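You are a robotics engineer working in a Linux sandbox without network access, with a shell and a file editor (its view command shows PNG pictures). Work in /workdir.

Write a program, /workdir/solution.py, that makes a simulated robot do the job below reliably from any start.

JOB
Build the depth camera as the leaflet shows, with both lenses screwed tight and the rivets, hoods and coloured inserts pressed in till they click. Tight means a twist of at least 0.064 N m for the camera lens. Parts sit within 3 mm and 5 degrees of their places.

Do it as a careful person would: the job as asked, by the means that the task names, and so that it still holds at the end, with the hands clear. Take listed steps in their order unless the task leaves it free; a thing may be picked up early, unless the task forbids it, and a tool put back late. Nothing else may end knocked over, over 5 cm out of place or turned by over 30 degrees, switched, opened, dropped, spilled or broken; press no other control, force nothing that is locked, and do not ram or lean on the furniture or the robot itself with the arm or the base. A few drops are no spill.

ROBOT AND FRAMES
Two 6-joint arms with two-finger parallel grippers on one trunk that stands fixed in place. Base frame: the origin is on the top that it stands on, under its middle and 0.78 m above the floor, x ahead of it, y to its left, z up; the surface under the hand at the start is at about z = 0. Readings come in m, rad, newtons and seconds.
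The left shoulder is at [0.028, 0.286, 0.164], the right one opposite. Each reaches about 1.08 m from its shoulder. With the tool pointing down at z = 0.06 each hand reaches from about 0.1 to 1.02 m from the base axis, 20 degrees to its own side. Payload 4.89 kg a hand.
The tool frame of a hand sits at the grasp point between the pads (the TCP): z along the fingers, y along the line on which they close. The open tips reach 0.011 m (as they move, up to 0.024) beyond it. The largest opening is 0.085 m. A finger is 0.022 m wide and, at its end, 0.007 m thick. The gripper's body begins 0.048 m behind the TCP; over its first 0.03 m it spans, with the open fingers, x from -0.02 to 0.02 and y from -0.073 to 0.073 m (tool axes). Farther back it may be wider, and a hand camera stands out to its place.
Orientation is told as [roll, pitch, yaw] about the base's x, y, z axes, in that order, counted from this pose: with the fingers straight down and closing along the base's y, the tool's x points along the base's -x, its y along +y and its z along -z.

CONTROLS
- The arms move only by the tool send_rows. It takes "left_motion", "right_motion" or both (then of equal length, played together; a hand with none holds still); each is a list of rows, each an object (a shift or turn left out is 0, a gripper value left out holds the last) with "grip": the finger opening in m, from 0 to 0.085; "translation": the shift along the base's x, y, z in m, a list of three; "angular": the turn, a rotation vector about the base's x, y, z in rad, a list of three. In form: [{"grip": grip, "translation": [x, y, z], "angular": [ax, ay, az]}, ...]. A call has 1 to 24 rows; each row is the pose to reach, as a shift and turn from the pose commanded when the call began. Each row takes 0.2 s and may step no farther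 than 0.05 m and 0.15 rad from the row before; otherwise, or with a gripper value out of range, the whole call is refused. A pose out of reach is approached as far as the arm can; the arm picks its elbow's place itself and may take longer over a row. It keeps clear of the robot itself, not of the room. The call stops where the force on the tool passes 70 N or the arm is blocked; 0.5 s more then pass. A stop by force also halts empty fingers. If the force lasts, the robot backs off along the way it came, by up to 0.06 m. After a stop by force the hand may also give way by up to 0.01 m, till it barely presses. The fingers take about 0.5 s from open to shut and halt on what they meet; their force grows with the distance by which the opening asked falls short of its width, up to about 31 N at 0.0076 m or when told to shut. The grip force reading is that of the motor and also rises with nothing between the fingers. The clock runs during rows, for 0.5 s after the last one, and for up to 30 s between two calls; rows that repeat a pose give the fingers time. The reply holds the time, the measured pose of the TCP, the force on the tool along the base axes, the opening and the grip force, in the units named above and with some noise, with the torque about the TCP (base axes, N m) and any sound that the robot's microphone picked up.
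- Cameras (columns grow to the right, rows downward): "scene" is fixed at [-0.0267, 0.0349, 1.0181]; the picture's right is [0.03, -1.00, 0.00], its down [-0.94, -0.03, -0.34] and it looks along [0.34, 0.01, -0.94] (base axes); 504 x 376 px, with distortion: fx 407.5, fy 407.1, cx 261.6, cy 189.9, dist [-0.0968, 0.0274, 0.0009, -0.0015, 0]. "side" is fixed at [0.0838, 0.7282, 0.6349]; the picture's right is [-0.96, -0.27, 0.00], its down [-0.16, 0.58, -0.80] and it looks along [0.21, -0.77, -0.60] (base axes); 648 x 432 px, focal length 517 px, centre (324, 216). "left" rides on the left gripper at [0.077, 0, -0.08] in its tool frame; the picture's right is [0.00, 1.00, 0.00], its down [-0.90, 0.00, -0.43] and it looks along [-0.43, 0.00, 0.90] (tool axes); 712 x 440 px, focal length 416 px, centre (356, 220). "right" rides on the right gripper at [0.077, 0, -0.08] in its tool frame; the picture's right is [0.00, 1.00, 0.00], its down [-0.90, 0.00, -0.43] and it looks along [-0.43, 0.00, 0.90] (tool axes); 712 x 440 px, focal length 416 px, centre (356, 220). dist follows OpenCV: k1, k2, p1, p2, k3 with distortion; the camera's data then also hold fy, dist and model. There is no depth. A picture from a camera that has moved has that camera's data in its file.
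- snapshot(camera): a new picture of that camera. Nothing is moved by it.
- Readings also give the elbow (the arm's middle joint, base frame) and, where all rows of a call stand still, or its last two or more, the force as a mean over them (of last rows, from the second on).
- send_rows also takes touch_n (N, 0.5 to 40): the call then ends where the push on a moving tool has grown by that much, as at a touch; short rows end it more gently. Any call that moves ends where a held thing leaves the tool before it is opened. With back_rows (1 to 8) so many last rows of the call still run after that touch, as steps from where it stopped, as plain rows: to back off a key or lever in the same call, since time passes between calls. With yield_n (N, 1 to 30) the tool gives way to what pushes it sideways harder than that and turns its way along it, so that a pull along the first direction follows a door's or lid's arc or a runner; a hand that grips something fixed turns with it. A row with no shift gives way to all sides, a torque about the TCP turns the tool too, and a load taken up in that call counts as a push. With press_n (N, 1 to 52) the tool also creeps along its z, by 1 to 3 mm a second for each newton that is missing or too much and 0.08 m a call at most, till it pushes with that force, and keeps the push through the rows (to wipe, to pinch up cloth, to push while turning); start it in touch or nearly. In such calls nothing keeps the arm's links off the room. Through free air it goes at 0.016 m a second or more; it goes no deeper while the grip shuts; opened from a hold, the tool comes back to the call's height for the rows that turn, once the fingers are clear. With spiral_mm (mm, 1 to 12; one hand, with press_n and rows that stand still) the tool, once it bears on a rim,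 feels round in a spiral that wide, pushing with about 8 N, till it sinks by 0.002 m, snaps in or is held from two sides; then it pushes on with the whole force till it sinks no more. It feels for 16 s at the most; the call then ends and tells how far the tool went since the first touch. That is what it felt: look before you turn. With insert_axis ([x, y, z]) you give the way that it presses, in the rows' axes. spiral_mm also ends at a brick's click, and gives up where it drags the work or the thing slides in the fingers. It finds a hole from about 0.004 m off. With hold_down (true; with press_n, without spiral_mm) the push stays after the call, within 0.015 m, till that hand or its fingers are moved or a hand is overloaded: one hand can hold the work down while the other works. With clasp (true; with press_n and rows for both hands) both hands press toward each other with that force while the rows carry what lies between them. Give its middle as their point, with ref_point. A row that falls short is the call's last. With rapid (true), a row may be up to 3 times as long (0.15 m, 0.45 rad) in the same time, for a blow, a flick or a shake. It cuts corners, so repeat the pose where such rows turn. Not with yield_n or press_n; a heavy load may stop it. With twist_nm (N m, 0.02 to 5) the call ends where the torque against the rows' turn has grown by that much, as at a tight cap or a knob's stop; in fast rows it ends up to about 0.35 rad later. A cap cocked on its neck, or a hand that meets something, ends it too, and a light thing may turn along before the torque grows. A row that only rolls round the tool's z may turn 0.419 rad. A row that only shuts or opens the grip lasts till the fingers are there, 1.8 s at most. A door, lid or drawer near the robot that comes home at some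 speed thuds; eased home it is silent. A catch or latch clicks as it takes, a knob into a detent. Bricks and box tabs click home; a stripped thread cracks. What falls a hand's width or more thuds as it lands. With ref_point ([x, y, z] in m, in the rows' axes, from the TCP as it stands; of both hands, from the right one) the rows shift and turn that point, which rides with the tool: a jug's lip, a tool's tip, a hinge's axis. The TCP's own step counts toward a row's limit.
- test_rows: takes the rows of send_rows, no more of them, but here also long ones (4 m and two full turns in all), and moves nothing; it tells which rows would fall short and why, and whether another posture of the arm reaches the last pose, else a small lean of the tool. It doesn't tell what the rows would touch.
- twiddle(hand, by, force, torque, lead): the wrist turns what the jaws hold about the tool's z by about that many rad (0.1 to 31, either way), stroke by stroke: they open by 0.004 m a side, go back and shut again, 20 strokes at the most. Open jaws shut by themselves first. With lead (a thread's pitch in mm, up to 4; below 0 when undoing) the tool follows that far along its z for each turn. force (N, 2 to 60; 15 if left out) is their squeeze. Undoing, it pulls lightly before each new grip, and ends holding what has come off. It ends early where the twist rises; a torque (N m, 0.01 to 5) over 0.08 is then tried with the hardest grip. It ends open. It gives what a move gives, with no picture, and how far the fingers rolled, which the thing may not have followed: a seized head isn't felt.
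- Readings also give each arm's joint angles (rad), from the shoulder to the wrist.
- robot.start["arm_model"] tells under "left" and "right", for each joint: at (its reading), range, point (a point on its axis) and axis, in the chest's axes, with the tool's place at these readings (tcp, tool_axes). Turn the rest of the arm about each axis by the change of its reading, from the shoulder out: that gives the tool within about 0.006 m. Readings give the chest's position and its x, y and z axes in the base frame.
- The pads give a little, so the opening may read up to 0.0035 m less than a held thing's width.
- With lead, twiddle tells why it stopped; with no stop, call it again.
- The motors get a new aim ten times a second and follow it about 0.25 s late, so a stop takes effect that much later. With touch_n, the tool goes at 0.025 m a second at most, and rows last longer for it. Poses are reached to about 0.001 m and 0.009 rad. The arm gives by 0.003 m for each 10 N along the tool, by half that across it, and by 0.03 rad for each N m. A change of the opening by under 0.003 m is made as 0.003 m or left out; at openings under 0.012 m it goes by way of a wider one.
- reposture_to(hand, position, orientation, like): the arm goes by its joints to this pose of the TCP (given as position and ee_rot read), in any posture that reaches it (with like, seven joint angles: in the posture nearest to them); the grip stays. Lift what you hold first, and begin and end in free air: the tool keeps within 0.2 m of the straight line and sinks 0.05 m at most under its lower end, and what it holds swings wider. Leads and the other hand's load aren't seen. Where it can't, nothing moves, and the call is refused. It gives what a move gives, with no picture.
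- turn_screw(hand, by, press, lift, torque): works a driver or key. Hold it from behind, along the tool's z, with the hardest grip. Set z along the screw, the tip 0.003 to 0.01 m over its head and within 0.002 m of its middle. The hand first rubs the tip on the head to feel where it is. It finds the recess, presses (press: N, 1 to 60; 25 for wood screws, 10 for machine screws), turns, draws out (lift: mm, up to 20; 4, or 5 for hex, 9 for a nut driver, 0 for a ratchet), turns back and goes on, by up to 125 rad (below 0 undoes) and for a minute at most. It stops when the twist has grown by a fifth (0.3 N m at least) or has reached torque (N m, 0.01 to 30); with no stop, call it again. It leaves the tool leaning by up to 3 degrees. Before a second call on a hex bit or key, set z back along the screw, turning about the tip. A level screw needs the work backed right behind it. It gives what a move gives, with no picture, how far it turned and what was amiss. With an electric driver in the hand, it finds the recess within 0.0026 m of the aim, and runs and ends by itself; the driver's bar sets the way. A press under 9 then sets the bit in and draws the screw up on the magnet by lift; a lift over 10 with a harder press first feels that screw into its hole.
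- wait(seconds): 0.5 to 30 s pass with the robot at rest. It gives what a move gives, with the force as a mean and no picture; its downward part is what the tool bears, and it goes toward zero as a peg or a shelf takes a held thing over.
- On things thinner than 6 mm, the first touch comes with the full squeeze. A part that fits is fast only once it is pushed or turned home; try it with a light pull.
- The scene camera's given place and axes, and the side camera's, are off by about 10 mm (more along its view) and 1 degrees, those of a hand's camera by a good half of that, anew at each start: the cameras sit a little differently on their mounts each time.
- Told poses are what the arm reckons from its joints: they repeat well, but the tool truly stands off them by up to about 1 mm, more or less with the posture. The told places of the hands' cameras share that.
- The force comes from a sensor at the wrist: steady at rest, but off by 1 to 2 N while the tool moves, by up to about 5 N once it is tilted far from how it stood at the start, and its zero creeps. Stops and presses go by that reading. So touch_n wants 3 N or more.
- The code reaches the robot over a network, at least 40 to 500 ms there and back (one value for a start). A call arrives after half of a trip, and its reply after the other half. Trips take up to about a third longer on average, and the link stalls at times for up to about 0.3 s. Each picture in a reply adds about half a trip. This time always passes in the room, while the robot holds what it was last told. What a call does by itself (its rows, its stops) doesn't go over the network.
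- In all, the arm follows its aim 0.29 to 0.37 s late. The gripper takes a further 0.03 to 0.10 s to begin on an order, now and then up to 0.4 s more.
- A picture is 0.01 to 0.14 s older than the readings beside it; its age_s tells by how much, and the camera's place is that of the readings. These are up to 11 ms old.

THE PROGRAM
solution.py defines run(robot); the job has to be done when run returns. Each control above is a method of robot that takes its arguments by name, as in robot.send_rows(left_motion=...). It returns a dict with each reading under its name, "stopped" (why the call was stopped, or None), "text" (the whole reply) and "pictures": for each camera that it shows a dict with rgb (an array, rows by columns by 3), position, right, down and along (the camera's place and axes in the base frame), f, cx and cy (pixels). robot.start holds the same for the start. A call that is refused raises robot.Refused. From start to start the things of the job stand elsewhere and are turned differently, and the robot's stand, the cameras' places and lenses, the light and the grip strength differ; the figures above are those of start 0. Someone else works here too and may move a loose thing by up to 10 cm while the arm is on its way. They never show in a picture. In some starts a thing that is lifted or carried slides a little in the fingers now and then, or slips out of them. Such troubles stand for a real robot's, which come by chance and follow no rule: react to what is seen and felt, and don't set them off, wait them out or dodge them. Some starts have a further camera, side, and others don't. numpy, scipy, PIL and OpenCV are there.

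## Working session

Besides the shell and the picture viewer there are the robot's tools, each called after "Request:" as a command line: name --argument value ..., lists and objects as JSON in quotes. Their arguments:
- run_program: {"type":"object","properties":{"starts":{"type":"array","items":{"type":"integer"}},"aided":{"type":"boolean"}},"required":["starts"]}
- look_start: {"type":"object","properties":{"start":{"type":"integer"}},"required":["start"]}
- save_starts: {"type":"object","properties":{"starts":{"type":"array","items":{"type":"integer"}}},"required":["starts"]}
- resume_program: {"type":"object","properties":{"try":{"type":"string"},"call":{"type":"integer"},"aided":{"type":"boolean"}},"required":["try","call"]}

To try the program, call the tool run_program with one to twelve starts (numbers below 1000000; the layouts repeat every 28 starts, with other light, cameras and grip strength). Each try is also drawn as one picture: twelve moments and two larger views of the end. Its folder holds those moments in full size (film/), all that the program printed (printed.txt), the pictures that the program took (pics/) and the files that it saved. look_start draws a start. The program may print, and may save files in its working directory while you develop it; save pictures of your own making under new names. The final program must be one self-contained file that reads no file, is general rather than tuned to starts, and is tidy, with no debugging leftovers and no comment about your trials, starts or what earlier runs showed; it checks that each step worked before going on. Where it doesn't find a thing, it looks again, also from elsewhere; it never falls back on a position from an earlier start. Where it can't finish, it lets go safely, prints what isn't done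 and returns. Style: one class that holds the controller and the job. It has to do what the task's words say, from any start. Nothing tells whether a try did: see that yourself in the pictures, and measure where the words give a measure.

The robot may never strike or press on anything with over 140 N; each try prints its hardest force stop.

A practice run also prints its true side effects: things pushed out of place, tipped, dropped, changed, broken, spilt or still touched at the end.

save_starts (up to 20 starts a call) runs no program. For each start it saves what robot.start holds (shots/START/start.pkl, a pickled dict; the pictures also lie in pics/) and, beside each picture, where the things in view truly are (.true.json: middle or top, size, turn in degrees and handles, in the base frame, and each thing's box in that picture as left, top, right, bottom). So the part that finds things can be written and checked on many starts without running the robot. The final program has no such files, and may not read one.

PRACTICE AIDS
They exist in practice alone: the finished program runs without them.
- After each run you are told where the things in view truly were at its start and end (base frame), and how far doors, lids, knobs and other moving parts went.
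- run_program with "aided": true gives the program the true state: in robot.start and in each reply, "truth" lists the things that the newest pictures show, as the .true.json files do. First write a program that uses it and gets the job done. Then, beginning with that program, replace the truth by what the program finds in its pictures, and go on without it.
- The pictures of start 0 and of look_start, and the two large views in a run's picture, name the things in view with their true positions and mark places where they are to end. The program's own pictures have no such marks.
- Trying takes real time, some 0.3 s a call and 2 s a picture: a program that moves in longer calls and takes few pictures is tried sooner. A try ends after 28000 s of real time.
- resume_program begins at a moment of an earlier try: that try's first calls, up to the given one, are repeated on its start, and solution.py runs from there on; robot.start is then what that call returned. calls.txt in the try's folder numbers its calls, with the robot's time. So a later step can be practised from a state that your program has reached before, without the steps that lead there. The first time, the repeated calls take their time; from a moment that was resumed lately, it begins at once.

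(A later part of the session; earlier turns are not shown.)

```bash
cd /workdir && sed -n 420,880p src/m_class.py
```

```text
            raise Setback("the %s is not where it was" % model.name)
        part.flat = found.flat
        part.at = fit(model, found.at, views, (1.5, 1), others, NEARLY_LEVEL).at if found.flat else found.at

    def sight_assembly(self, host, views):
        """Brings the assembly's pose up to date from views of one of its long parts."""
        others = self.things(host)
        found = fit(host.model, host.at, views, (8, 5, 3, 2, 1, 1), others, NEARLY_LEVEL)
        if found.share < 0.45 or fit(host.model, found.at, views[-1:], (2, 1), others, LEVEL).share < 0.35:
            for part in self.assembly():
                part.lost = True
            raise Setback("the assembly is not where it was")
        if host.model is BACK:
            others = joined([others, solids(BACK.pieces[:2], found.at)])
            found = fit(POSTS, found.at, views, (2, 1, 1), others, (0.002, 0.002, 0.001, 0.0003, 0.0003, 0.02))
        self.move_assembly(host, found.at)

    # ------------------------------------------------------------ choosing grips and places

    def reachable(self, hand, tools, width, opening, bodies):
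        """For each tool pose: how much room the hand has to come in with this opening and close to this width."""
        tools = np.array(tools)
        gaps = self.room(hand, joints_for(hand, tools), gripper_balls(width), bodies, PARKED)
        for depth in (0, 0.025, 0.05):
            free = np.flatnonzero(gaps > 0)
            joints = joints_for(hand, tools[free] @ pose((0, 0, -depth)))
            gaps[free] = np.minimum(gaps[free], self.room(hand, joints, gripper_balls(opening), bodies, PARKED))
        return gaps

    def effort(self, hand, tools, width, play, bodies):
        """How awkward each tool pose is for a hand; infinite where there is no room for it."""
        tools = np.array(tools)
        gaps = self.reachable(hand, tools, width, min(width + play, 0.085), bodies)
        joints = joints_for(hand, tools)
        costs = (2 * np.arccos(np.clip(-tools[:, 2, 2], -1, 1)) + 0.3 * np.abs(joints[:, 5] - joints[:, 0])
                 + 3 * np.maximum(0, 1 - gaps / 0.005) + 5 * MIRROR[hand][1] * tools[:, 1, 3])
        return np.where(gaps > 0.0008, costs, np.inf)

    def grasps(self, part, grips, hands, purpose):
        """The ways in which these hands can take a part with these grips, the best first."""
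        grips = [grip for grip in grips if (part.at @ grip.tool)[2, 2] < -0.6 and grip.width < 0.07]
        found, bodies = [], self.obstacles(part, *(self.assembly() if part.seat else ()))
        for hand, width, play in itertools.product(hands, {grip.width for grip in grips}, (0.014, 0.006)):
            alike = [grip for grip in grips if grip.width == width]
            tools = [part.at @ grip.tool for grip in alike]
            for grip, tool, cost in zip(alike, tools, self.effort(hand, tools, width, play, bodies)):
                cost += grip.cost + 2 * (play < 0.01) + (len(hands) == 1) * np.linalg.norm(turn_between(self.aim[hand], tool))
                if np.isfinite(cost):
                    found.append(Record(hand=hand, part=part, tool=tool, in_hand=inverse(grip.tool), width=width,
                                        opening=width + play, cost=cost, purpose=purpose))
        return sorted(found, key=lambda grasp: grasp.cost)

    def seating(self, hand, part, in_hand, width, seat):
        """The turn about its axis with which a part so held goes best into a seat, or None."""
        turns, place = turns_of(part.model), self.place_of(seat)
        tools = np.array([place @ turn @ inverse(in_hand) for turn in turns])
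        bodies = self.obstacles(part, *(one for one in self.assembly() if one.model in LONG_PARTS))
        costs = self.effort(hand, tools, width, 0.008, bodies) + 3 * np.abs(tools[:, :3, 1] @ place[:3, 0])
        return turns[np.argmin(costs)] if np.isfinite(costs.min()) else None

    def meeting(self, giver, part, in_hand, width):
        """Poses of both tools at which the other hand can take a part from the giver, and its grip; or None."""
        taker, random = other(giver), np.random.default_rng(0)
        grips = [grip for grip in grips_from_above(part.model, max(part.model.split + 1.5, part.model.tips)) if grip.cost == 0]
        fingers = gripper_solids(inverse(in_hand), width)
        balls = gripper_balls(grips[0].width + 0.014)
        grips = [grip for grip in grips if (distances(fingers, apply(grip.tool, balls[:, :3])).min(1) > balls[:, 3] - MM).all()]
        count = 20000
        places = np.tile(np.eye(4), (count, 1, 1))
        places[:, :3, :3] = Rotation.random(count, random_state=random).as_matrix()
        places[:, :3, 3] = self.mat[:3, 3] * [1, 0.5, 0] + random.uniform([-0.02, -0.15, 0.12], [0.15, 0.15, 0.3], (count, 3))
        picks = random.integers(len(grips), size=count)
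        tools = places @ inverse(in_hand), places @ np.array([grip.tool for grip in grips])[picks]
        joints = joints_for(giver, tools[0]), joints_for(taker, tools[1])
        costs = sum(0.4 * np.abs(one[:, 5]) + np.square(one[:, 4] - np.pi / 2) + 2 * np.square(1 + tool[:, 2, 2])
                    for one, tool in zip(joints, tools))
        costs += 8 * places[:, 2, 3] + 2 * np.abs((tools[0][:, :3, 1] * tools[1][:, :3, 1]).sum(1))
        bodies = self.obstacles(part)
        for k in np.argsort(costs)[:150]:
            way = joints_for(taker, [tools[1][k] @ pose((0, 0, -back)) for back in (0, 0.04, 0.08)])
            out = joints_for(giver, [tools[0][k] @ pose((0, 0, -back)) for back in (0, 0.05)])
            if (self.room(taker, way, balls, bodies, joints[0][k]).min() > 0.025
                    and self.room(giver, out, gripper_balls(width + 0.02), bodies, joints[1][k]).min() > 0.025):
                return tools[0][k], tools[1][k], grips[picks[k]]
        return None

    def to_move(self, part, hands):
        """The best grasp that serves to carry a part elsewhere, or None."""
        grips = grips_from_above(part.model) if part.model in LONG_PARTS else grips_to_move(part.model, part.at)
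        return next(iter(self.grasps(part, grips, hands, "move")), None)

    def plan(self, part, seat, hands=HANDS):
        """The next grasp that brings a part nearer to its seat; its purpose is "seat", "hand over" or "move"."""
        model, upright, best = part.model, part.at[2, 2] > 0.8, None
        if upright and (part.flat or model in LONG_PARTS):
            best = next((grasp for grasp in self.grasps(part, grips_from_above(model), hands, "seat")[:40] if model is BACK
                         or self.seating(grasp.hand, part, grasp.in_hand, grasp.width, seat) is not None), None)
        elif part.flat and model in SMALL_PARTS:
            best = next((grasp for grasp in self.grasps(part, grips_from_below(model), hands, "hand over")[:8]
                         if self.meeting(grasp.hand, part, grasp.in_hand, grasp.width)), None)
        if not best and model in SMALL_PARTS:
            best = self.to_move(part, hands)
        if not best and len(hands) > 1:
            near = [one for one in self.standing() if one is not part and not one.seat]
            near.sort(key=lambda one: distances(solids(one.model.pieces, one.at), part.at[None, :3, 3]).min()
                      + 0.03 * (one.model in LONG_PARTS))
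            best = next(filter(None, (self.to_move(one, hands) for one in near[:3])), None)
        return best

    def free_place(self, hand, part):
        """A pose on the mat, well clear of other things, at which a hand can put down what it holds."""
        model = part.model
        rest = levelled(model, self.tool(hand) @ part.in_hand)
        rest = shifted(rest, -apply(rest, model.middle) * [1, 1, 0])
        rest = shifted(rest, (MAT.height - apply(rest, model.points)[:, 2].min()) * UP)
        spots = grid_on(self.mat, 0.29 - model.radius, 0.09, 0.01).reshape(-1, 3) * [1, 1, 0]
        if model in LONG_PARTS:
            along = turn_between(rest, self.mat)[2]
            yaws, wish = (along, along + np.pi), self.mat[:3, 3] * [1, 0.3, 0]
        else:
            yaws, wish = np.arange(8) * np.pi / 4, self.aim[hand][:3, 3]
        others = joined([self.floors[1:], self.leaflet, self.things()])
        places, costs = [], []
        for yaw in yaws:
            at = pose(turn=yaw * UP) @ rest
            rim = apply(at, model.points[::len(model.points) // 70 + 1])
            gaps = np.array([distances(others, rim + spot).min() for spot in spots])
            cost = 200 * np.maximum(0, 0.045 - gaps) + 4 * np.linalg.norm((spots - wish) * [2, 1, 0], axis=1)
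            best = [k for k in np.argsort(cost)[:12] if gaps[k] > 0.004]
            places += [shifted(at, spots[k]) for k in best]
            costs += list(cost[best])
        if places:
            costs += 0.5 * self.effort(hand, np.array(places) @ inverse(part.in_hand), self.opening(hand), 0.012, self.obstacles())
        if not places or np.isinf(costs.min()):
            raise Setback("no free place for the " + model.name)
        return places[np.argmin(costs)]

    # ------------------------------------------------------------ handling

    def check_grip(self, hand):
        """Makes sure that the fingers still stand as far apart as the held part is wide."""
        part = self.held[hand]
        if part and abs(self.opening(hand) - part.width) > 0.005:
            part.at, part.lost, self.held[hand] = self.tool(hand) @ part.in_hand, True, None
            raise Setback("the %s is not in the fingers" % part.model.name)

    def in_fingers(self, hand, view, in_hand, slack):
        """The fit of a held part in its hand's own view, in the tool's axes."""
        tool = view.told @ inverse(CAMERA_MOUNT)
        found = fit(self.held[hand].model, tool @ in_hand, [view], (10, 6, 4, 2, 1, 1), None, slack, tool)
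        found.at = inverse(tool) @ found.at
        return found

    def close_on(self, hand, part, width):
        """Shuts the fingers on a part, and notes how it sits in them."""
        in_hand = inverse(self.tool(hand)) @ part.at
        self.grip(hand, 0)
        tilt = np.arcsin(in_hand[1, 2]) if abs(in_hand[1, 2]) < 0.5 else 0.0
        middle = apply(in_hand, part.model.middle)
        in_hand = turned(in_hand, middle, tilt * unit(np.cross([0, 1, 0], in_hand[:3, 2])))
        part.in_hand, part.width, part.tries = shifted(in_hand, (0, -middle[1], 0)), width, 0
        self.held[hand] = part
        self.check_grip(hand)

    def note_hold(self, hand):
        """Takes the view of a held part against which any later sliding shows."""
        part, view = self.held[hand], self.look(hand)
        slack = (0.001, 0.002, 0.001, 0.03, 0.03, 0.03) if part.model in LONG_PARTS else (1e-4, 3e-4, 1e-4, 0.001, 0.001, 0.001)
        part.in_hand = self.in_fingers(hand, view, part.in_hand, slack).at
        part.seen = self.in_fingers(hand, view, part.in_hand, IN_PADS)

    def check_hold(self, hand):
        """Corrects the pose of a held part that has slid in the fingers; tells whether it has."""
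        part = self.held[hand]
        self.check_grip(hand)
        seen = self.in_fingers(hand, self.look(hand), part.seen.at, IN_PADS)
        change = seen.at @ inverse(part.seen.at)
        points = apply(part.in_hand, part.model.points)
        if seen.share < 0.6 * part.seen.share:
            part.tries = np.inf
            raise Setback("the %s has shifted in the fingers" % part.model.name)
        if np.linalg.norm(apply(change, points) - points, axis=1).mean() < 0.0008:
            return False
        part.in_hand, part.seen = change @ part.in_hand, seen
        return True

    def take(self, grasp):
        """Closes the fingers on a part and lifts it."""
        hand, part = grasp.hand, grasp.part
        self.travel(hand, grasp.tool @ pose((0, 0, -0.045)), grasp.opening)
        if not self.glide(hand, grasp.tool @ pose((0, 0, -0.012)), 0.006, touch_n=7):
            self.glide(hand, grasp.tool, 0.003, touch_n=6)
        if np.linalg.norm(self.tool(hand)[:3, 3] - grasp.tool[:3, 3]) > 0.003:
            raise Setback("the fingers met something on their way to the " + part.model.name)
        self.close_on(hand, part, grasp.width)
        part.ready = grasp.purpose == "seat"
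        if part.flat and part.model in SMALL_PARTS:
            self.note_hold(hand)
        self.back_off(hand, 0.04 * UP)
        self.check_grip(hand)
        if not part.flat or part.model in LONG_PARTS:
            self.note_hold(hand)

    def release(self, hand, play):
        part = self.held[hand]
        part.at = self.tool(hand) @ part.in_hand
        self.grip(hand, self.opening(hand) + play)
        self.held[hand] = None

    def set_down(self, hand):
        """Puts what a hand holds on a free place of the mat."""
        part = self.held[hand]
        place = self.free_place(hand, part)
        self.travel(hand, shifted(place, 0.02 * UP) @ inverse(part.in_hand))
        self.lower(hand, 0.025)
        self.release(hand, 0.012)
        part.at, part.flat = place, True
        self.back_off(hand, -0.05 * self.aim[hand][:3, 2])

    def hand_over(self, giver):
        """Gives a part that is held by its lower end to the other hand, which takes it from above."""
        part, taker = self.held[giver], other(giver)
        meeting = self.meeting(giver, part, part.in_hand, part.width)
        if not meeting:
            raise Setback("no place to hand over the " + part.model.name)
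        offer, _, grip = meeting
        self.travel(giver, offer)
        self.check_hold(giver)
        part.at = self.tool(giver) @ part.in_hand
        self.grip(taker, grip.width + 0.024)
        ways = [[part.at @ grip.tool @ pose(shift)] for shift in ((0, -0.04, -0.07), (0, 0.04, -0.07), (-0.01, 0, -0.035))]
        views = self.look_from(taker, ways, self.look)
        found = fit(part.model, part.at, views, (10, 6, 4, 2, 1, 1), slack=(0.003, 0.003, 0.003, 0.002, 0.002, 0.002))
        if found.share < 0.35:
            raise Setback("the %s hand does not make out the %s" % (taker, part.model.name))
        target = found.at @ grip.tool
        self.glide(taker, target @ pose((0, 0, -0.018)), 0.008, grip=grip.width + 0.012)
        self.settle(taker, target, np.array([0, 0, 0.02]), target[:3, 2], 0.0004)
        ahead = (target[:3, 3] - self.tool(taker)[:3, 3]) @ target[:3, 2]
        self.glide(taker, self.aim[taker] @ pose((0, 0, ahead)), 0.003, touch_n=5)
        if np.linalg.norm(target[:3, 3] - self.tool(taker)[:3, 3]) > 0.0025:
            raise Setback("the fingers met each other while handing over the " + part.model.name)
        given = Record(model=part.model, at=found.at)
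        self.close_on(taker, given, grip.width)
        self.release(giver, 0.016)
        part.in_hand, part.width, part.ready, self.held[taker] = given.in_hand, given.width, True, part
        self.back_off(giver, -0.05 * self.aim[giver][:3, 2])
        self.check_grip(taker)
        self.note_hold(taker)
        self.park(giver)

    # ------------------------------------------------------------ the steps

    def fetch(self, seat):
        """Gets a part for a seat into a hand, so held that it can be put in; tells the hand."""
        for _ in range(8):
            for hand, part in self.held.items():
                if part:
                    return hand
            parts = [part for part in self.parts if part.model is seat.model and not part.seat]
            if all(part.lost for part in parts):
                self.look_for(parts[0])
            part = max((part for part in parts if not part.lost), key=lambda part: part.flat + part.at[2, 2])
            draft = self.plan(part, seat)
            if not draft:
                raise Setback("the %s cannot be gripped where it lies" % part.model.name)
            self.inspect(draft.hand, draft.part, draft.tool)
            if draft.part is part:
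                grasp = self.plan(part, seat, [draft.hand])
            else:
                grasp = self.to_move(draft.part, [draft.hand])
            if grasp:
                self.take(grasp)
                if grasp.purpose == "hand over":
                    self.hand_over(grasp.hand)
                elif grasp.purpose == "move":
                    self.set_down(grasp.hand)
        raise Setback("no good grip on the " + seat.model.name)

    def put_in(self, hand, seat):
        """Brings the held part into its seat and lets go of it."""
        part, model = self.held[hand], seat.model
        part.tries += 1
        self.park(other(hand))
        turn = self.seating(hand, part, part.in_hand, part.width, seat)
        if turn is None:
            part.tries = np.inf
            raise Setback("the %s cannot be put in as it is held" % model.name)

        def above(height):
            return shifted(self.place_of(seat) @ turn @ inverse(part.in_hand), height * UP)

        def gap():
            return self.tool(hand)[2, 3] - above(0)[2, 3]

        entry, across = model.entry * MM, unit(above(0)[:3, 1] * [1, 1, 0])
        if model in LONG_PARTS:
            ways = [[shifted(above(entry + up), side * aside * across) for up in (0.055, 0.09, 0.14) for aside in (0.11, 0.085)]
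                    for side in (-1, 1)]
        else:
            ways = [[shifted(above(entry + up), aside * across) for up in (0.035, 0.06, 0.09)] for aside in (-0.05, 0.05, 0)]
        self.sight_assembly(self.host(model), self.look_from(hand, ways))
        self.travel(hand, above(entry + 0.015))
        self.check_hold(hand)
        self.glide(hand, above(entry + 0.003), 0.004)
        self.settle(hand, above(0), part.in_hand[:3, 3])
        unloaded = self.force(hand)[2]
        self.lower(hand, gap() + 0.003)
        allowed = {BOARD: 0.005, LENS: 0.0055}.get(model, 0.002)
        if gap() > allowed:
            self.command(hand, [{}] * 3, press_n=9, spiral_mm=4, insert_axis=[0, 0, -1])
            self.ease(hand, unloaded)
        self.check_grip(hand)
        if gap() > allowed:
            self.back_off(hand, (entry + 0.02 - gap()) * UP, 0.005)
            raise Setback("the %s does not go in" % model.name)
        self.release(hand, 0.009)
        part.at, part.seat, seat.part = self.place_of(seat) @ turn, seat, part
        self.back_off(hand, (model.height + 0.02) * UP)

    def hand_for(self, seat):
        """The hand that is at a seat, or else the one on its side."""
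        place = self.place_of(seat)[:3, 3]
        return min(HANDS, key=lambda hand: np.linalg.norm(self.aim[hand][:3, 3] - place))

    def confirm(self, seat):
        """Makes sure by sight that a part sits in its seat."""
        part, model, hand = seat.part, seat.model, self.hand_for(seat)
        self.park(other(hand))
        self.grip(hand, 0.085)
        middle = apply(part.at, model.middle)
        tool = self.aim[hand] if np.linalg.norm(self.aim[hand][:3, 3] - middle) < 0.2 else tool_down(middle)
        views = self.close_views(hand, tool, middle, max(0.16, 2.3 * model.radius))
        if model is BACK:
            return self.sight_assembly(part, views)
        self.sight_assembly(self.host(model), views)
        slack = (0.002, 0.002, 0.004, 0.05, 0.05, 0.03) if model in LONG_PARTS else (0.001, 0.001, 0.004, 0.01, 0.01, 0.02)
        found = best_of(fit(model, shifted(part.at, up * UP), views, (4, 2, 1, 1), self.things(part), slack)
                        for up in (0, 0.003, model.entry * MM))
        ends = [[-model.size[0] / 2, 0, 0], [model.size[0] / 2, 0, 0]]
        off = apply(found.at, ends) - apply(part.at, ends)
        if found.share < 0.4 or np.abs(off[:, :2]).max() > 0.0025 or off[:, 2].max() > (0.0058 if model is LENS else 0.0022):
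            part.at, part.flat, part.seat, seat.part = found.at, False, None, None
            raise Setback("the %s does not sit in its place" % model.name)
        if model in LONG_PARTS:
            part.at = levelled(model, found.at)
        return None

    def press_home(self, seat):
        """Presses on a part with the fingertips till it clicks."""
        part, hand = seat.part, self.hand_for(seat)
        opening = 0.026 if seat.model is HOOD else 0.0
        top = apply(part.at, [0, 0, seat.model.height + tip_reach(opening)])
        tools = [tool_down(top, yaw) for yaw in np.arange(24) * np.pi / 12]
        costs = self.effort(hand, tools, opening, 0, self.obstacles(*self.assembly()))
        costs += [2 * abs(tool[:3, 1] @ self.host().at[:3, 0]) + np.linalg.norm(turn_between(self.aim[hand], tool)) for tool in tools]
        tool = tools[np.argmin(costs)]
        self.travel(hand, shifted(tool, 0.02 * UP), opening)
        self.glide(hand, shifted(tool, 0.005 * UP), 0.005)
        self.settle(hand, tool, np.zeros(3), tolerance=0.0005)
        clicks = self.clicks
        touched = self.nudge(hand, -0.009 * UP, 0.001, touch_n=3)
        for force in (18, 34, 50, 52):
            if touched and self.clicks == clicks:
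                self.command(hand, [{}] * 8, press_n=force)
        self.back_off(hand, 0.06 * UP)
        if self.clicks == clicks:
            raise Setback("the %s does not click" % seat.model.name)
        part.at = shifted(part.at, -MM * UP)

    def screw_home(self, seat):
        """Turns a lens clockwise, stroke by stroke, till it is tight."""
        hand, axis = self.hand_for(seat), self.place_of(seat)[:3, 3]
        height = axis[2] + LENS.tips * MM + tip_reach(LENS.size[1])
        yaws = np.arange(-80, 81) * TURN_STEP
        tools = [tool_down((*axis[:2], height), -yaw) for yaw in yaws]
        rolls = np.abs(joints_for(hand, tools)[:, 5] - joints_for(hand, tools[80])[0, 0])
        room = self.reachable(hand, tools, LENS.size[1], LENS.size[1] + 0.01, self.obstacles(*self.assembly())) > 0.01
        strokes = [(start, count) for count in (24, 18, 12) for start in range(len(tools) - count)
                   if room[start:start + count + 1].all() and np.abs(np.diff(rolls[start:start + count + 1])).max() < 0.3]
        if not strokes:
            raise Setback("no room to turn the camera lens")
        start, count = min(strokes, key=lambda stroke: rolls[stroke[0]:stroke[0] + stroke[1] + 1].max() - stroke[1])
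        self.travel(hand, shifted(tools[start], 0.03 * UP), LENS.size[1] + 0.012)
        rise, snug = 0.003, False
        for _ in range(500 // count):
            target = shifted(tools[start], rise * UP)
            self.aim[hand] = self.tool(hand)
            self.glide(hand, target, 0.006)
            self.settle(hand, target, np.zeros(3), tolerance=0.0004)
            untwisted, unloaded = self.reading[hand + "_moment"][2], self.force(hand)[2]
            self.grip(hand, 0)
            if abs(self.opening(hand) - LENS.size[1]) > 0.004:
                raise Setback("the camera lens is not between the fingers")
            step, rows, options = (0.04, 1, {}) if snug else (TURN_STEP, count, {"twist_nm": 0.045})
            for _ in range(25 if snug else 1):
                stopped = self.command(hand, [{"angular": [0, 0, -step * (k + 1)]} for k in range(rows)] + [
                    {"angular": [0, 0, -step * rows]}], press_n=5, **options)
                twist = self.reading[hand + "_moment"][2] - untwisted
                if twist > TIGHT:
                    break
            self.ease(hand, unloaded)
            self.grip(hand, LENS.size[1] + 0.01)
            if twist > TIGHT:
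                return self.back_off(hand, 0.05 * UP)
            snug = twist > 0.045 or bool(stopped) and not snug
            rise = max(0.0, rise - count * TURN_STEP / (2 * np.pi) * MM)
        raise Setback("the camera lens does not get tight")

    def fill(self, seat):
        """Does one step of the leaflet, or what is left of it."""
        if any(part.lost for part in self.assembly()):
            self.look_for(self.host())
        if not seat.part:
            hand = self.fetch(seat)
            if seat.model is BACK:
                part = self.held[hand]
                self.set_down(hand)
                part.seat, seat.part = seat, part
            else:
                self.put_in(hand, seat)
        self.confirm(seat)
        if seat.model in (*INSERTS, HOOD):
            self.press_home(seat)
        elif seat.model is LENS:
            self.screw_home(seat)
        seat.done = True

    def recover(self, keep=True):
        """Frees the hands after a setback. With keep, a part that is still held well stays in its hand."""
        for hand in sorted(HANDS, key=lambda hand: bool(self.held[hand])):
            part = self.held[hand]
            if part and not (keep and part.ready and part.tries < 2):
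                self.set_down(hand)
            elif not part and np.abs(self.joints(hand) - PARKED).max() > 0.3:
                self.grip(hand, self.opening(hand) + 0.01)
                self.back_off(hand, -0.05 * self.aim[hand][:3, 2])

    def persist(self, action, tries):
        """Tries an action till it comes off; tells whether it did."""
        for attempt in range(tries):
            try:
                if attempt:
                    self.recover()
                action()
                return True
            except Setback as setback:
                print("Setback:", setback)
        return False

    def build(self):
        for hand in HANDS:
            self.withdraw(hand)
        if self.persist(self.prepare, 3):
            all(self.persist(lambda: self.fill(seat), 10) for seat in self.seats)
        if any(self.held.values()):
            self.persist(lambda: self.recover(keep=False), 3)
        for hand in HANDS:
            self.persist(lambda: self.park(hand), 2)
        left = [seat.model.name for seat in self.seats if not seat.done]
        print("Not done: " + ", ".join(left) if left else "The depth camera is built.")
```

```bash
cd /workdir && cat src/c_vision.py
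```

```text
# ---------------------------------------------------------------- pictures

FREE = (0.02, 0.02, 0.02, 0.3, 0.3, 0.3)             # slack of a fit: shifts in m, turns in rad
LEVEL = (0.02, 0.02, 0.0003, 0.0003, 0.0003, 0.3)
NEARLY_LEVEL = (0.02, 0.02, 0.0015, 0.0005, 0.0005, 0.3)
IN_PADS = (0.004, 0.0003, 0.004, 0.002, 0.1, 0.002)  # in the tool's axes: as a part can slide between the fingers
WOOD = np.array([0.1, 0.0, -0.17])                   # the mat's tint under neutral light
HUES = {"red": (-25, 24, 0.35), "orange": (24, 65, 0.48), "yellow": (65, 105, 0.42),     # from, to, least depth
        "green": (125, 190, 0.12), "blue": (195, 255, 0.09)}


def make_view(picture, hand):
    """A picture prepared for edge search, with the camera pose that the robot tells."""
    rgb = picture["rgb"]
    told = frame(picture["position"], np.array(picture["right"]), np.array(picture["along"]))
    tone = cv2.GaussianBlur(np.log(rgb.astype(np.float32) + 25), (0, 0), 0.8)
    slope = np.linalg.norm(np.diff(tone[::4], axis=1), axis=2)
    return Record(hand=hand, rgb=rgb, tone=tone, told=told, camera=told, focal=picture["f"],
                  centre=np.array([picture["cx"], picture["cy"]]) - 0.5, blockers=joined([]),
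                  grain=max(0.012, 2.5 * np.median(slope)), cast=np.zeros(3), mat=None, layers={})


def project(view, points):
    local = (np.asarray(points) - view.camera[:3, 3]) @ view.camera[:3, :3]
    return local[..., :2] / np.maximum(local[..., 2:], 1e-3) * view.focal + view.centre


def rays(view, pixels):
    flat = (np.asarray(pixels, float) - view.centre) / view.focal
    return np.concatenate([flat, np.ones_like(flat[..., :1])], -1) @ view.camera[:3, :3].T


def on_level(view, pixels, height):
    """Where the rays through these pixels meet a level plane."""
    ray, eye = rays(view, pixels), view.camera[:3, 3]
    return eye + ray * ((height - eye[2]) / np.minimum(ray[..., 2:], -1e-3))


def inside(view, pixels, border=3):
    rows, columns = view.rgb.shape[:2]
    return ((pixels >= border) & (pixels < [columns - border, rows - border])).all(-1)


def sample(image, pixels):
    """The image at a two-dimensional array of pixel positions."""
    return cv2.remap(image, pixels.astype(np.float32), None, cv2.INTER_LINEAR, borderMode=cv2.BORDER_REPLICATE)


def behind(view, bodies):
    """The same view, knowing that these solids hide what lies behind them."""
    kept = {name: image for name, image in view.layers.items() if name not in ("open", "grey")}
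    return Record(**{**vars(view), "blockers": joined([view.blockers, bodies]), "layers": kept})


def unlike_ground(view):
    """How much each pixel differs from the bare mat or table around it."""
    rows, columns = view.tone.shape[:2]
    pixels = np.dstack(np.meshgrid(np.arange(columns), np.arange(rows)))
    beyond = (np.abs(apply(inverse(view.mat), on_level(view, pixels, MAT.height))[..., :2]) - MAT.size[:2] / 2).max(2)
    tone = np.dstack([view.tone[..., 1], 2 * (view.tone[..., 0] - view.tone[..., 2])])
    change = np.zeros((rows, columns))
    for region, own in ((beyond < -0.002, beyond < 0), (beyond > 0.006, beyond >= 0)):
        weight = bare = np.float32(region * layer(view, "open"))[::8, ::8]
        for _ in range(4):
            sums = cv2.GaussianBlur(np.dstack([tone[::8, ::8] * weight[..., None], weight]), (0, 0), 5)
            ground = sums[..., :2] / (sums[..., 2:] + 1e-9)
            weight = bare / (1 + (np.abs(tone[::8, ::8] - ground).sum(2) / 0.15) ** 4)
        change += own * np.abs(tone - cv2.resize(ground, (columns, rows))).sum(2)
    return np.clip((change - 0.2) / 0.25, 0, 1)


def layer(view, name):
    """A picture of one property of the view: a colour, the slopes, or where the table is in sight."""
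    if name in view.layers:
        return view.layers[name]
    red, green, blue = np.moveaxis(view.tone - view.cast, 2, 0)
    rows, columns = green.shape
    if name in HUES:
        low, high, depth = HUES[name]
        hue = np.degrees(np.arctan2(green - blue, red - green))
        image = ((hue - low) % 360 < high - low) & (np.hypot(green - blue, red - green) > depth)
    elif name == "wood":
        warmth = cv2.blur(red - blue, (5, 5))
        image = np.clip((warmth - np.median(warmth) - 0.02) / 0.07, 0, 1) * (green > np.median(green))
    elif name == "pale":
        image = np.clip(1.5 - np.hypot(red - green, blue - green) / 0.09, 0, 1) * (green > np.median(green) - 0.15)
    elif name == "grey":
        image = unlike_ground(view)
    elif name == "slopes":
        across, down = (cv2.Sobel(view.tone, cv2.CV_32F, 1 - k, k) / 8 for k in (0, 1))
        image = np.dstack([(across * across).sum(2), (across * down).sum(2), (down * down).sum(2)])
    else:
        grid = np.dstack(np.meshgrid(np.arange(4, columns, 8), np.arange(4, rows, 8)))
        covered = hidden(view.blockers, on_level(view, grid.reshape(-1, 2), 0.012), view.camera[:3, 3])
        image = cv2.resize(cv2.erode(np.uint8(~covered.reshape(grid.shape[:2])), None), (columns, rows))
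    view.layers[name] = np.float32(image)
    return view.layers[name]


def in_sight(view, points):
    """1 for each point of a two-dimensional array that is in the picture and not behind a blocker, else 0."""
    pixels = project(view, points)
    return inside(view, pixels) * sample(layer(view, "open"), pixels)


def coverage(views, name, points):
    """The mean of a layer at these points over the views that show them, and the number of those views."""
    weights = [in_sight(view, points) for view in views]
    total = sum(weight * sample(layer(view, name), project(view, points)) for view, weight in zip(views, weights))
    return total / (sum(weights) + 1e-6), sum(weights)


def outline(model, at, view, others=None):
    """The model's edge points that a view shows (in the part's axes), their pixels and normals."""
    eye = view.camera[:3, 3]
    local_eye = apply(inverse(at), eye)
    points, tangents, owners = [model.points], [model.tangents], [model.owners]
    for owner, piece in enumerate(model.pieces):
        toward = (local_eye - piece[:3]) * [1, 1, 0]
        far = np.linalg.norm(toward)
        if piece[6] and piece[5] > MM and far > 1.5 * piece[3]:
            count = max(2, int(2 * piece[5] / model.spacing))
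            levels = ((np.arange(count) + 0.5) / count * 2 - 1)[:, None] * piece[5] * UP
            for side in (-1, 1):
                rim = heading(np.arctan2(toward[1], toward[0]) + side * np.arccos(piece[3] / far))
                points.append(piece[:3] + piece[3] * rim + levels)
                tangents.append(np.tile(UP, (count, 1)))
                owners.append(np.full(count, owner))
    points, tangents, owners = np.vstack(points), np.vstack(tangents), np.concatenate(owners)
    world = apply(at, points)
    pixels = project(view, world)
    along = project(view, world + tangents @ at[:3, :3].T * 1e-5) - pixels
    lengths = np.linalg.norm(along, axis=1) * 1e5 * np.linalg.norm(world - eye, axis=1) / view.focal
    bodies = joined([view.blockers] + ([] if others is None else [others]))
    if len(bodies):
        line = apply(at, model.middle) + np.linspace(0, 1, 25)[:, None] * (eye - apply(at, model.middle))
        bodies = bodies[distances(bodies, line).min(0) < model.radius + 0.012]
    keep = np.flatnonzero(inside(view, pixels) & (lengths > 0.25))
    keep = keep[~hidden(joined([solids(model.pieces, at), bodies]), world[keep], eye)]
    return Record(points=points[keep], pixels=pixels[keep], normals=unit(along[keep])[:, ::-1] * [1, -1],
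                  lengths=np.minimum(lengths[keep], 1), owners=owners[keep])


def edge_scores(model, at, views, shifts):
    """For each shift of a model: how much of its outline then lies on edges that run the right way."""
    total = np.zeros(len(shifts))
    for view in views:
        edge = outline(model, at, view)
        if len(edge.points):
            pixels = project(view, apply(at, edge.points) + shifts[:, None])
            xx, xy, yy = np.moveaxis(sample(layer(view, "slopes"), pixels), 2, 0)
            x, y = edge.normals.T
            across = np.maximum(xx * x * x + 2 * xy * x * y + yy * y * y, 0)
            strength = np.maximum(np.sqrt(across) - 1.2 * np.sqrt(np.maximum(xx + yy - across, 0)), 0)
            total += (strength / (strength + 1.5 * view.grain) - 0.25) * inside(view, pixels) @ edge.lengths
    return total * model.spacing / MM


def edge_peaks(view, pixels, normals, reach):
    """Along each normal: where the picture has edges that run the right way, and how clear they are."""
    steps = np.arange(-reach - 2, reach + 3.0)
    line = pixels[:, None] + steps[:, None] * normals[:, None]
    side = (normals[:, ::-1] * [1, -1])[:, None]
    a, b, c = (sample(view.tone, line + k * side) for k in (-1.2, 0, 1.2))
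    mean = (a + b + c) / 3
    across = np.linalg.norm(mean[:, 2:] - mean[:, :-2], axis=2) / 2
    lengthwise = np.linalg.norm(c - a, axis=2)[:, 2:-2] / 2.4
    before, here, after = across[:, :-2], across[:, 1:-1], across[:, 2:]
    offsets = steps[2:-2] + np.clip((after - before) / (2 * (2 * here - before - after) + 1e-9), -0.5, 0.5)
    strength = np.maximum(here - 1.2 * lengthwise, 0)
    clear = strength ** 2 / (strength ** 2 + view.grain ** 2) * ((here > before) & (here >= after))
    return offsets, clear * np.minimum(1, 0.25 + 2.5 * here / (here.max(1, keepdims=True) + 1e-9))


def edge_slopes(view, world, normals, pivot):
    """How far edge points move along their normals as they shift, and turn about a pivot."""
    axes = view.camera[:3, :3]
    local = (world - view.camera[:3, 3]) @ axes
    depth = local[:, 2:]
    shift = np.hstack([normals, -(normals * local[:, :2]).sum(1, keepdims=True) / depth]) * view.focal / depth @ axes.T
    return np.hstack([shift, np.cross(world - pivot, shift)])


def match_edges(offsets, clear, moved, blur):
    """The likely distance from each model point to its edge, and the trust in it."""
    gaps = offsets - moved[:, None]
    weights = clear * np.exp(-0.5 * (gaps / blur) ** 2)
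    total = weights.sum(1)
    return (weights * gaps).sum(1) / (total + 1e-9), total / (total + 0.15)


def fit(model, at, views, blurs=(4, 2, 1), others=None, slack=FREE, slack_axes=np.eye(4), remount=False):
    """Moves a model till its edges lie on those of the views.

    slack is how far the part may be shifted and turned from the given pose, in the axes of slack_axes.
    With remount, the camera that took all the views is moved on its mount as well.
    The result tells the pose, the share of its edges that were found, and a merit that grows with their length.
    """
    expected, axes = at, np.eye(12)
    axes[:6, :6] = np.kron(np.eye(2), slack_axes[:3, :3])
    mount_slack = np.repeat((0.01, 0.01) if remount else (1e-7, 1e-7), 3)
    stiffness = axes @ np.diag(1 / np.square([*slack, *mount_slack])) @ axes.T
    for blur in blurs:
        pivot = apply(at, model.middle)
        slopes, peaks, lengths = [], [], []
        for view in views:
            edge = outline(model, at, view, others)
            if len(edge.points):
                world = apply(at, edge.points)
                of_camera = edge_slopes(view, world, edge.normals, view.camera[:3, 3])
                slopes.append(np.hstack([edge_slopes(view, world, edge.normals, pivot),
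                                         -of_camera @ np.kron(np.eye(2), view.camera[:3, :3])]))
                peaks.append(edge_peaks(view, edge.pixels, edge.normals, int(2.5 * blur + 1)))
                lengths.append(edge.lengths)
        if not slopes:
            return Record(model=model, at=at, share=0.0, merit=0.0)
        slopes, lengths = np.vstack(slopes), np.concatenate(lengths)
        offsets, clear = (np.vstack(column) for column in zip(*peaks))
        off = np.concatenate([pivot - apply(expected, model.middle), turn_between(expected, at), np.zeros(6)])
        step = np.zeros(12)
        for width in blur * np.array([1, 1, 0.85, 0.85, 0.7, 0.7]):
            gaps, trust = match_edges(offsets, clear, slopes @ step, width)
            weighted = slopes.T * trust * lengths / (4 * width ** 2)
            step += np.linalg.solve(weighted @ slopes + stiffness, weighted @ gaps - stiffness @ (off + step))
        at = pose(pivot + step[:3], step[3:6]) @ shifted(at, -pivot)
        for view in views if remount else ():
            view.camera = view.camera @ pose(step[6:9], step[9:])
    hits = (clear * np.exp(-0.5 * (offsets - (slopes @ step)[:, None]) ** 2)).max(1)
    share, seen = np.average(hits, weights=lengths), lengths.sum() * model.spacing / MM
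    return Record(model=model, at=at, share=share, merit=(share - 0.35) * np.sqrt(seen))
```

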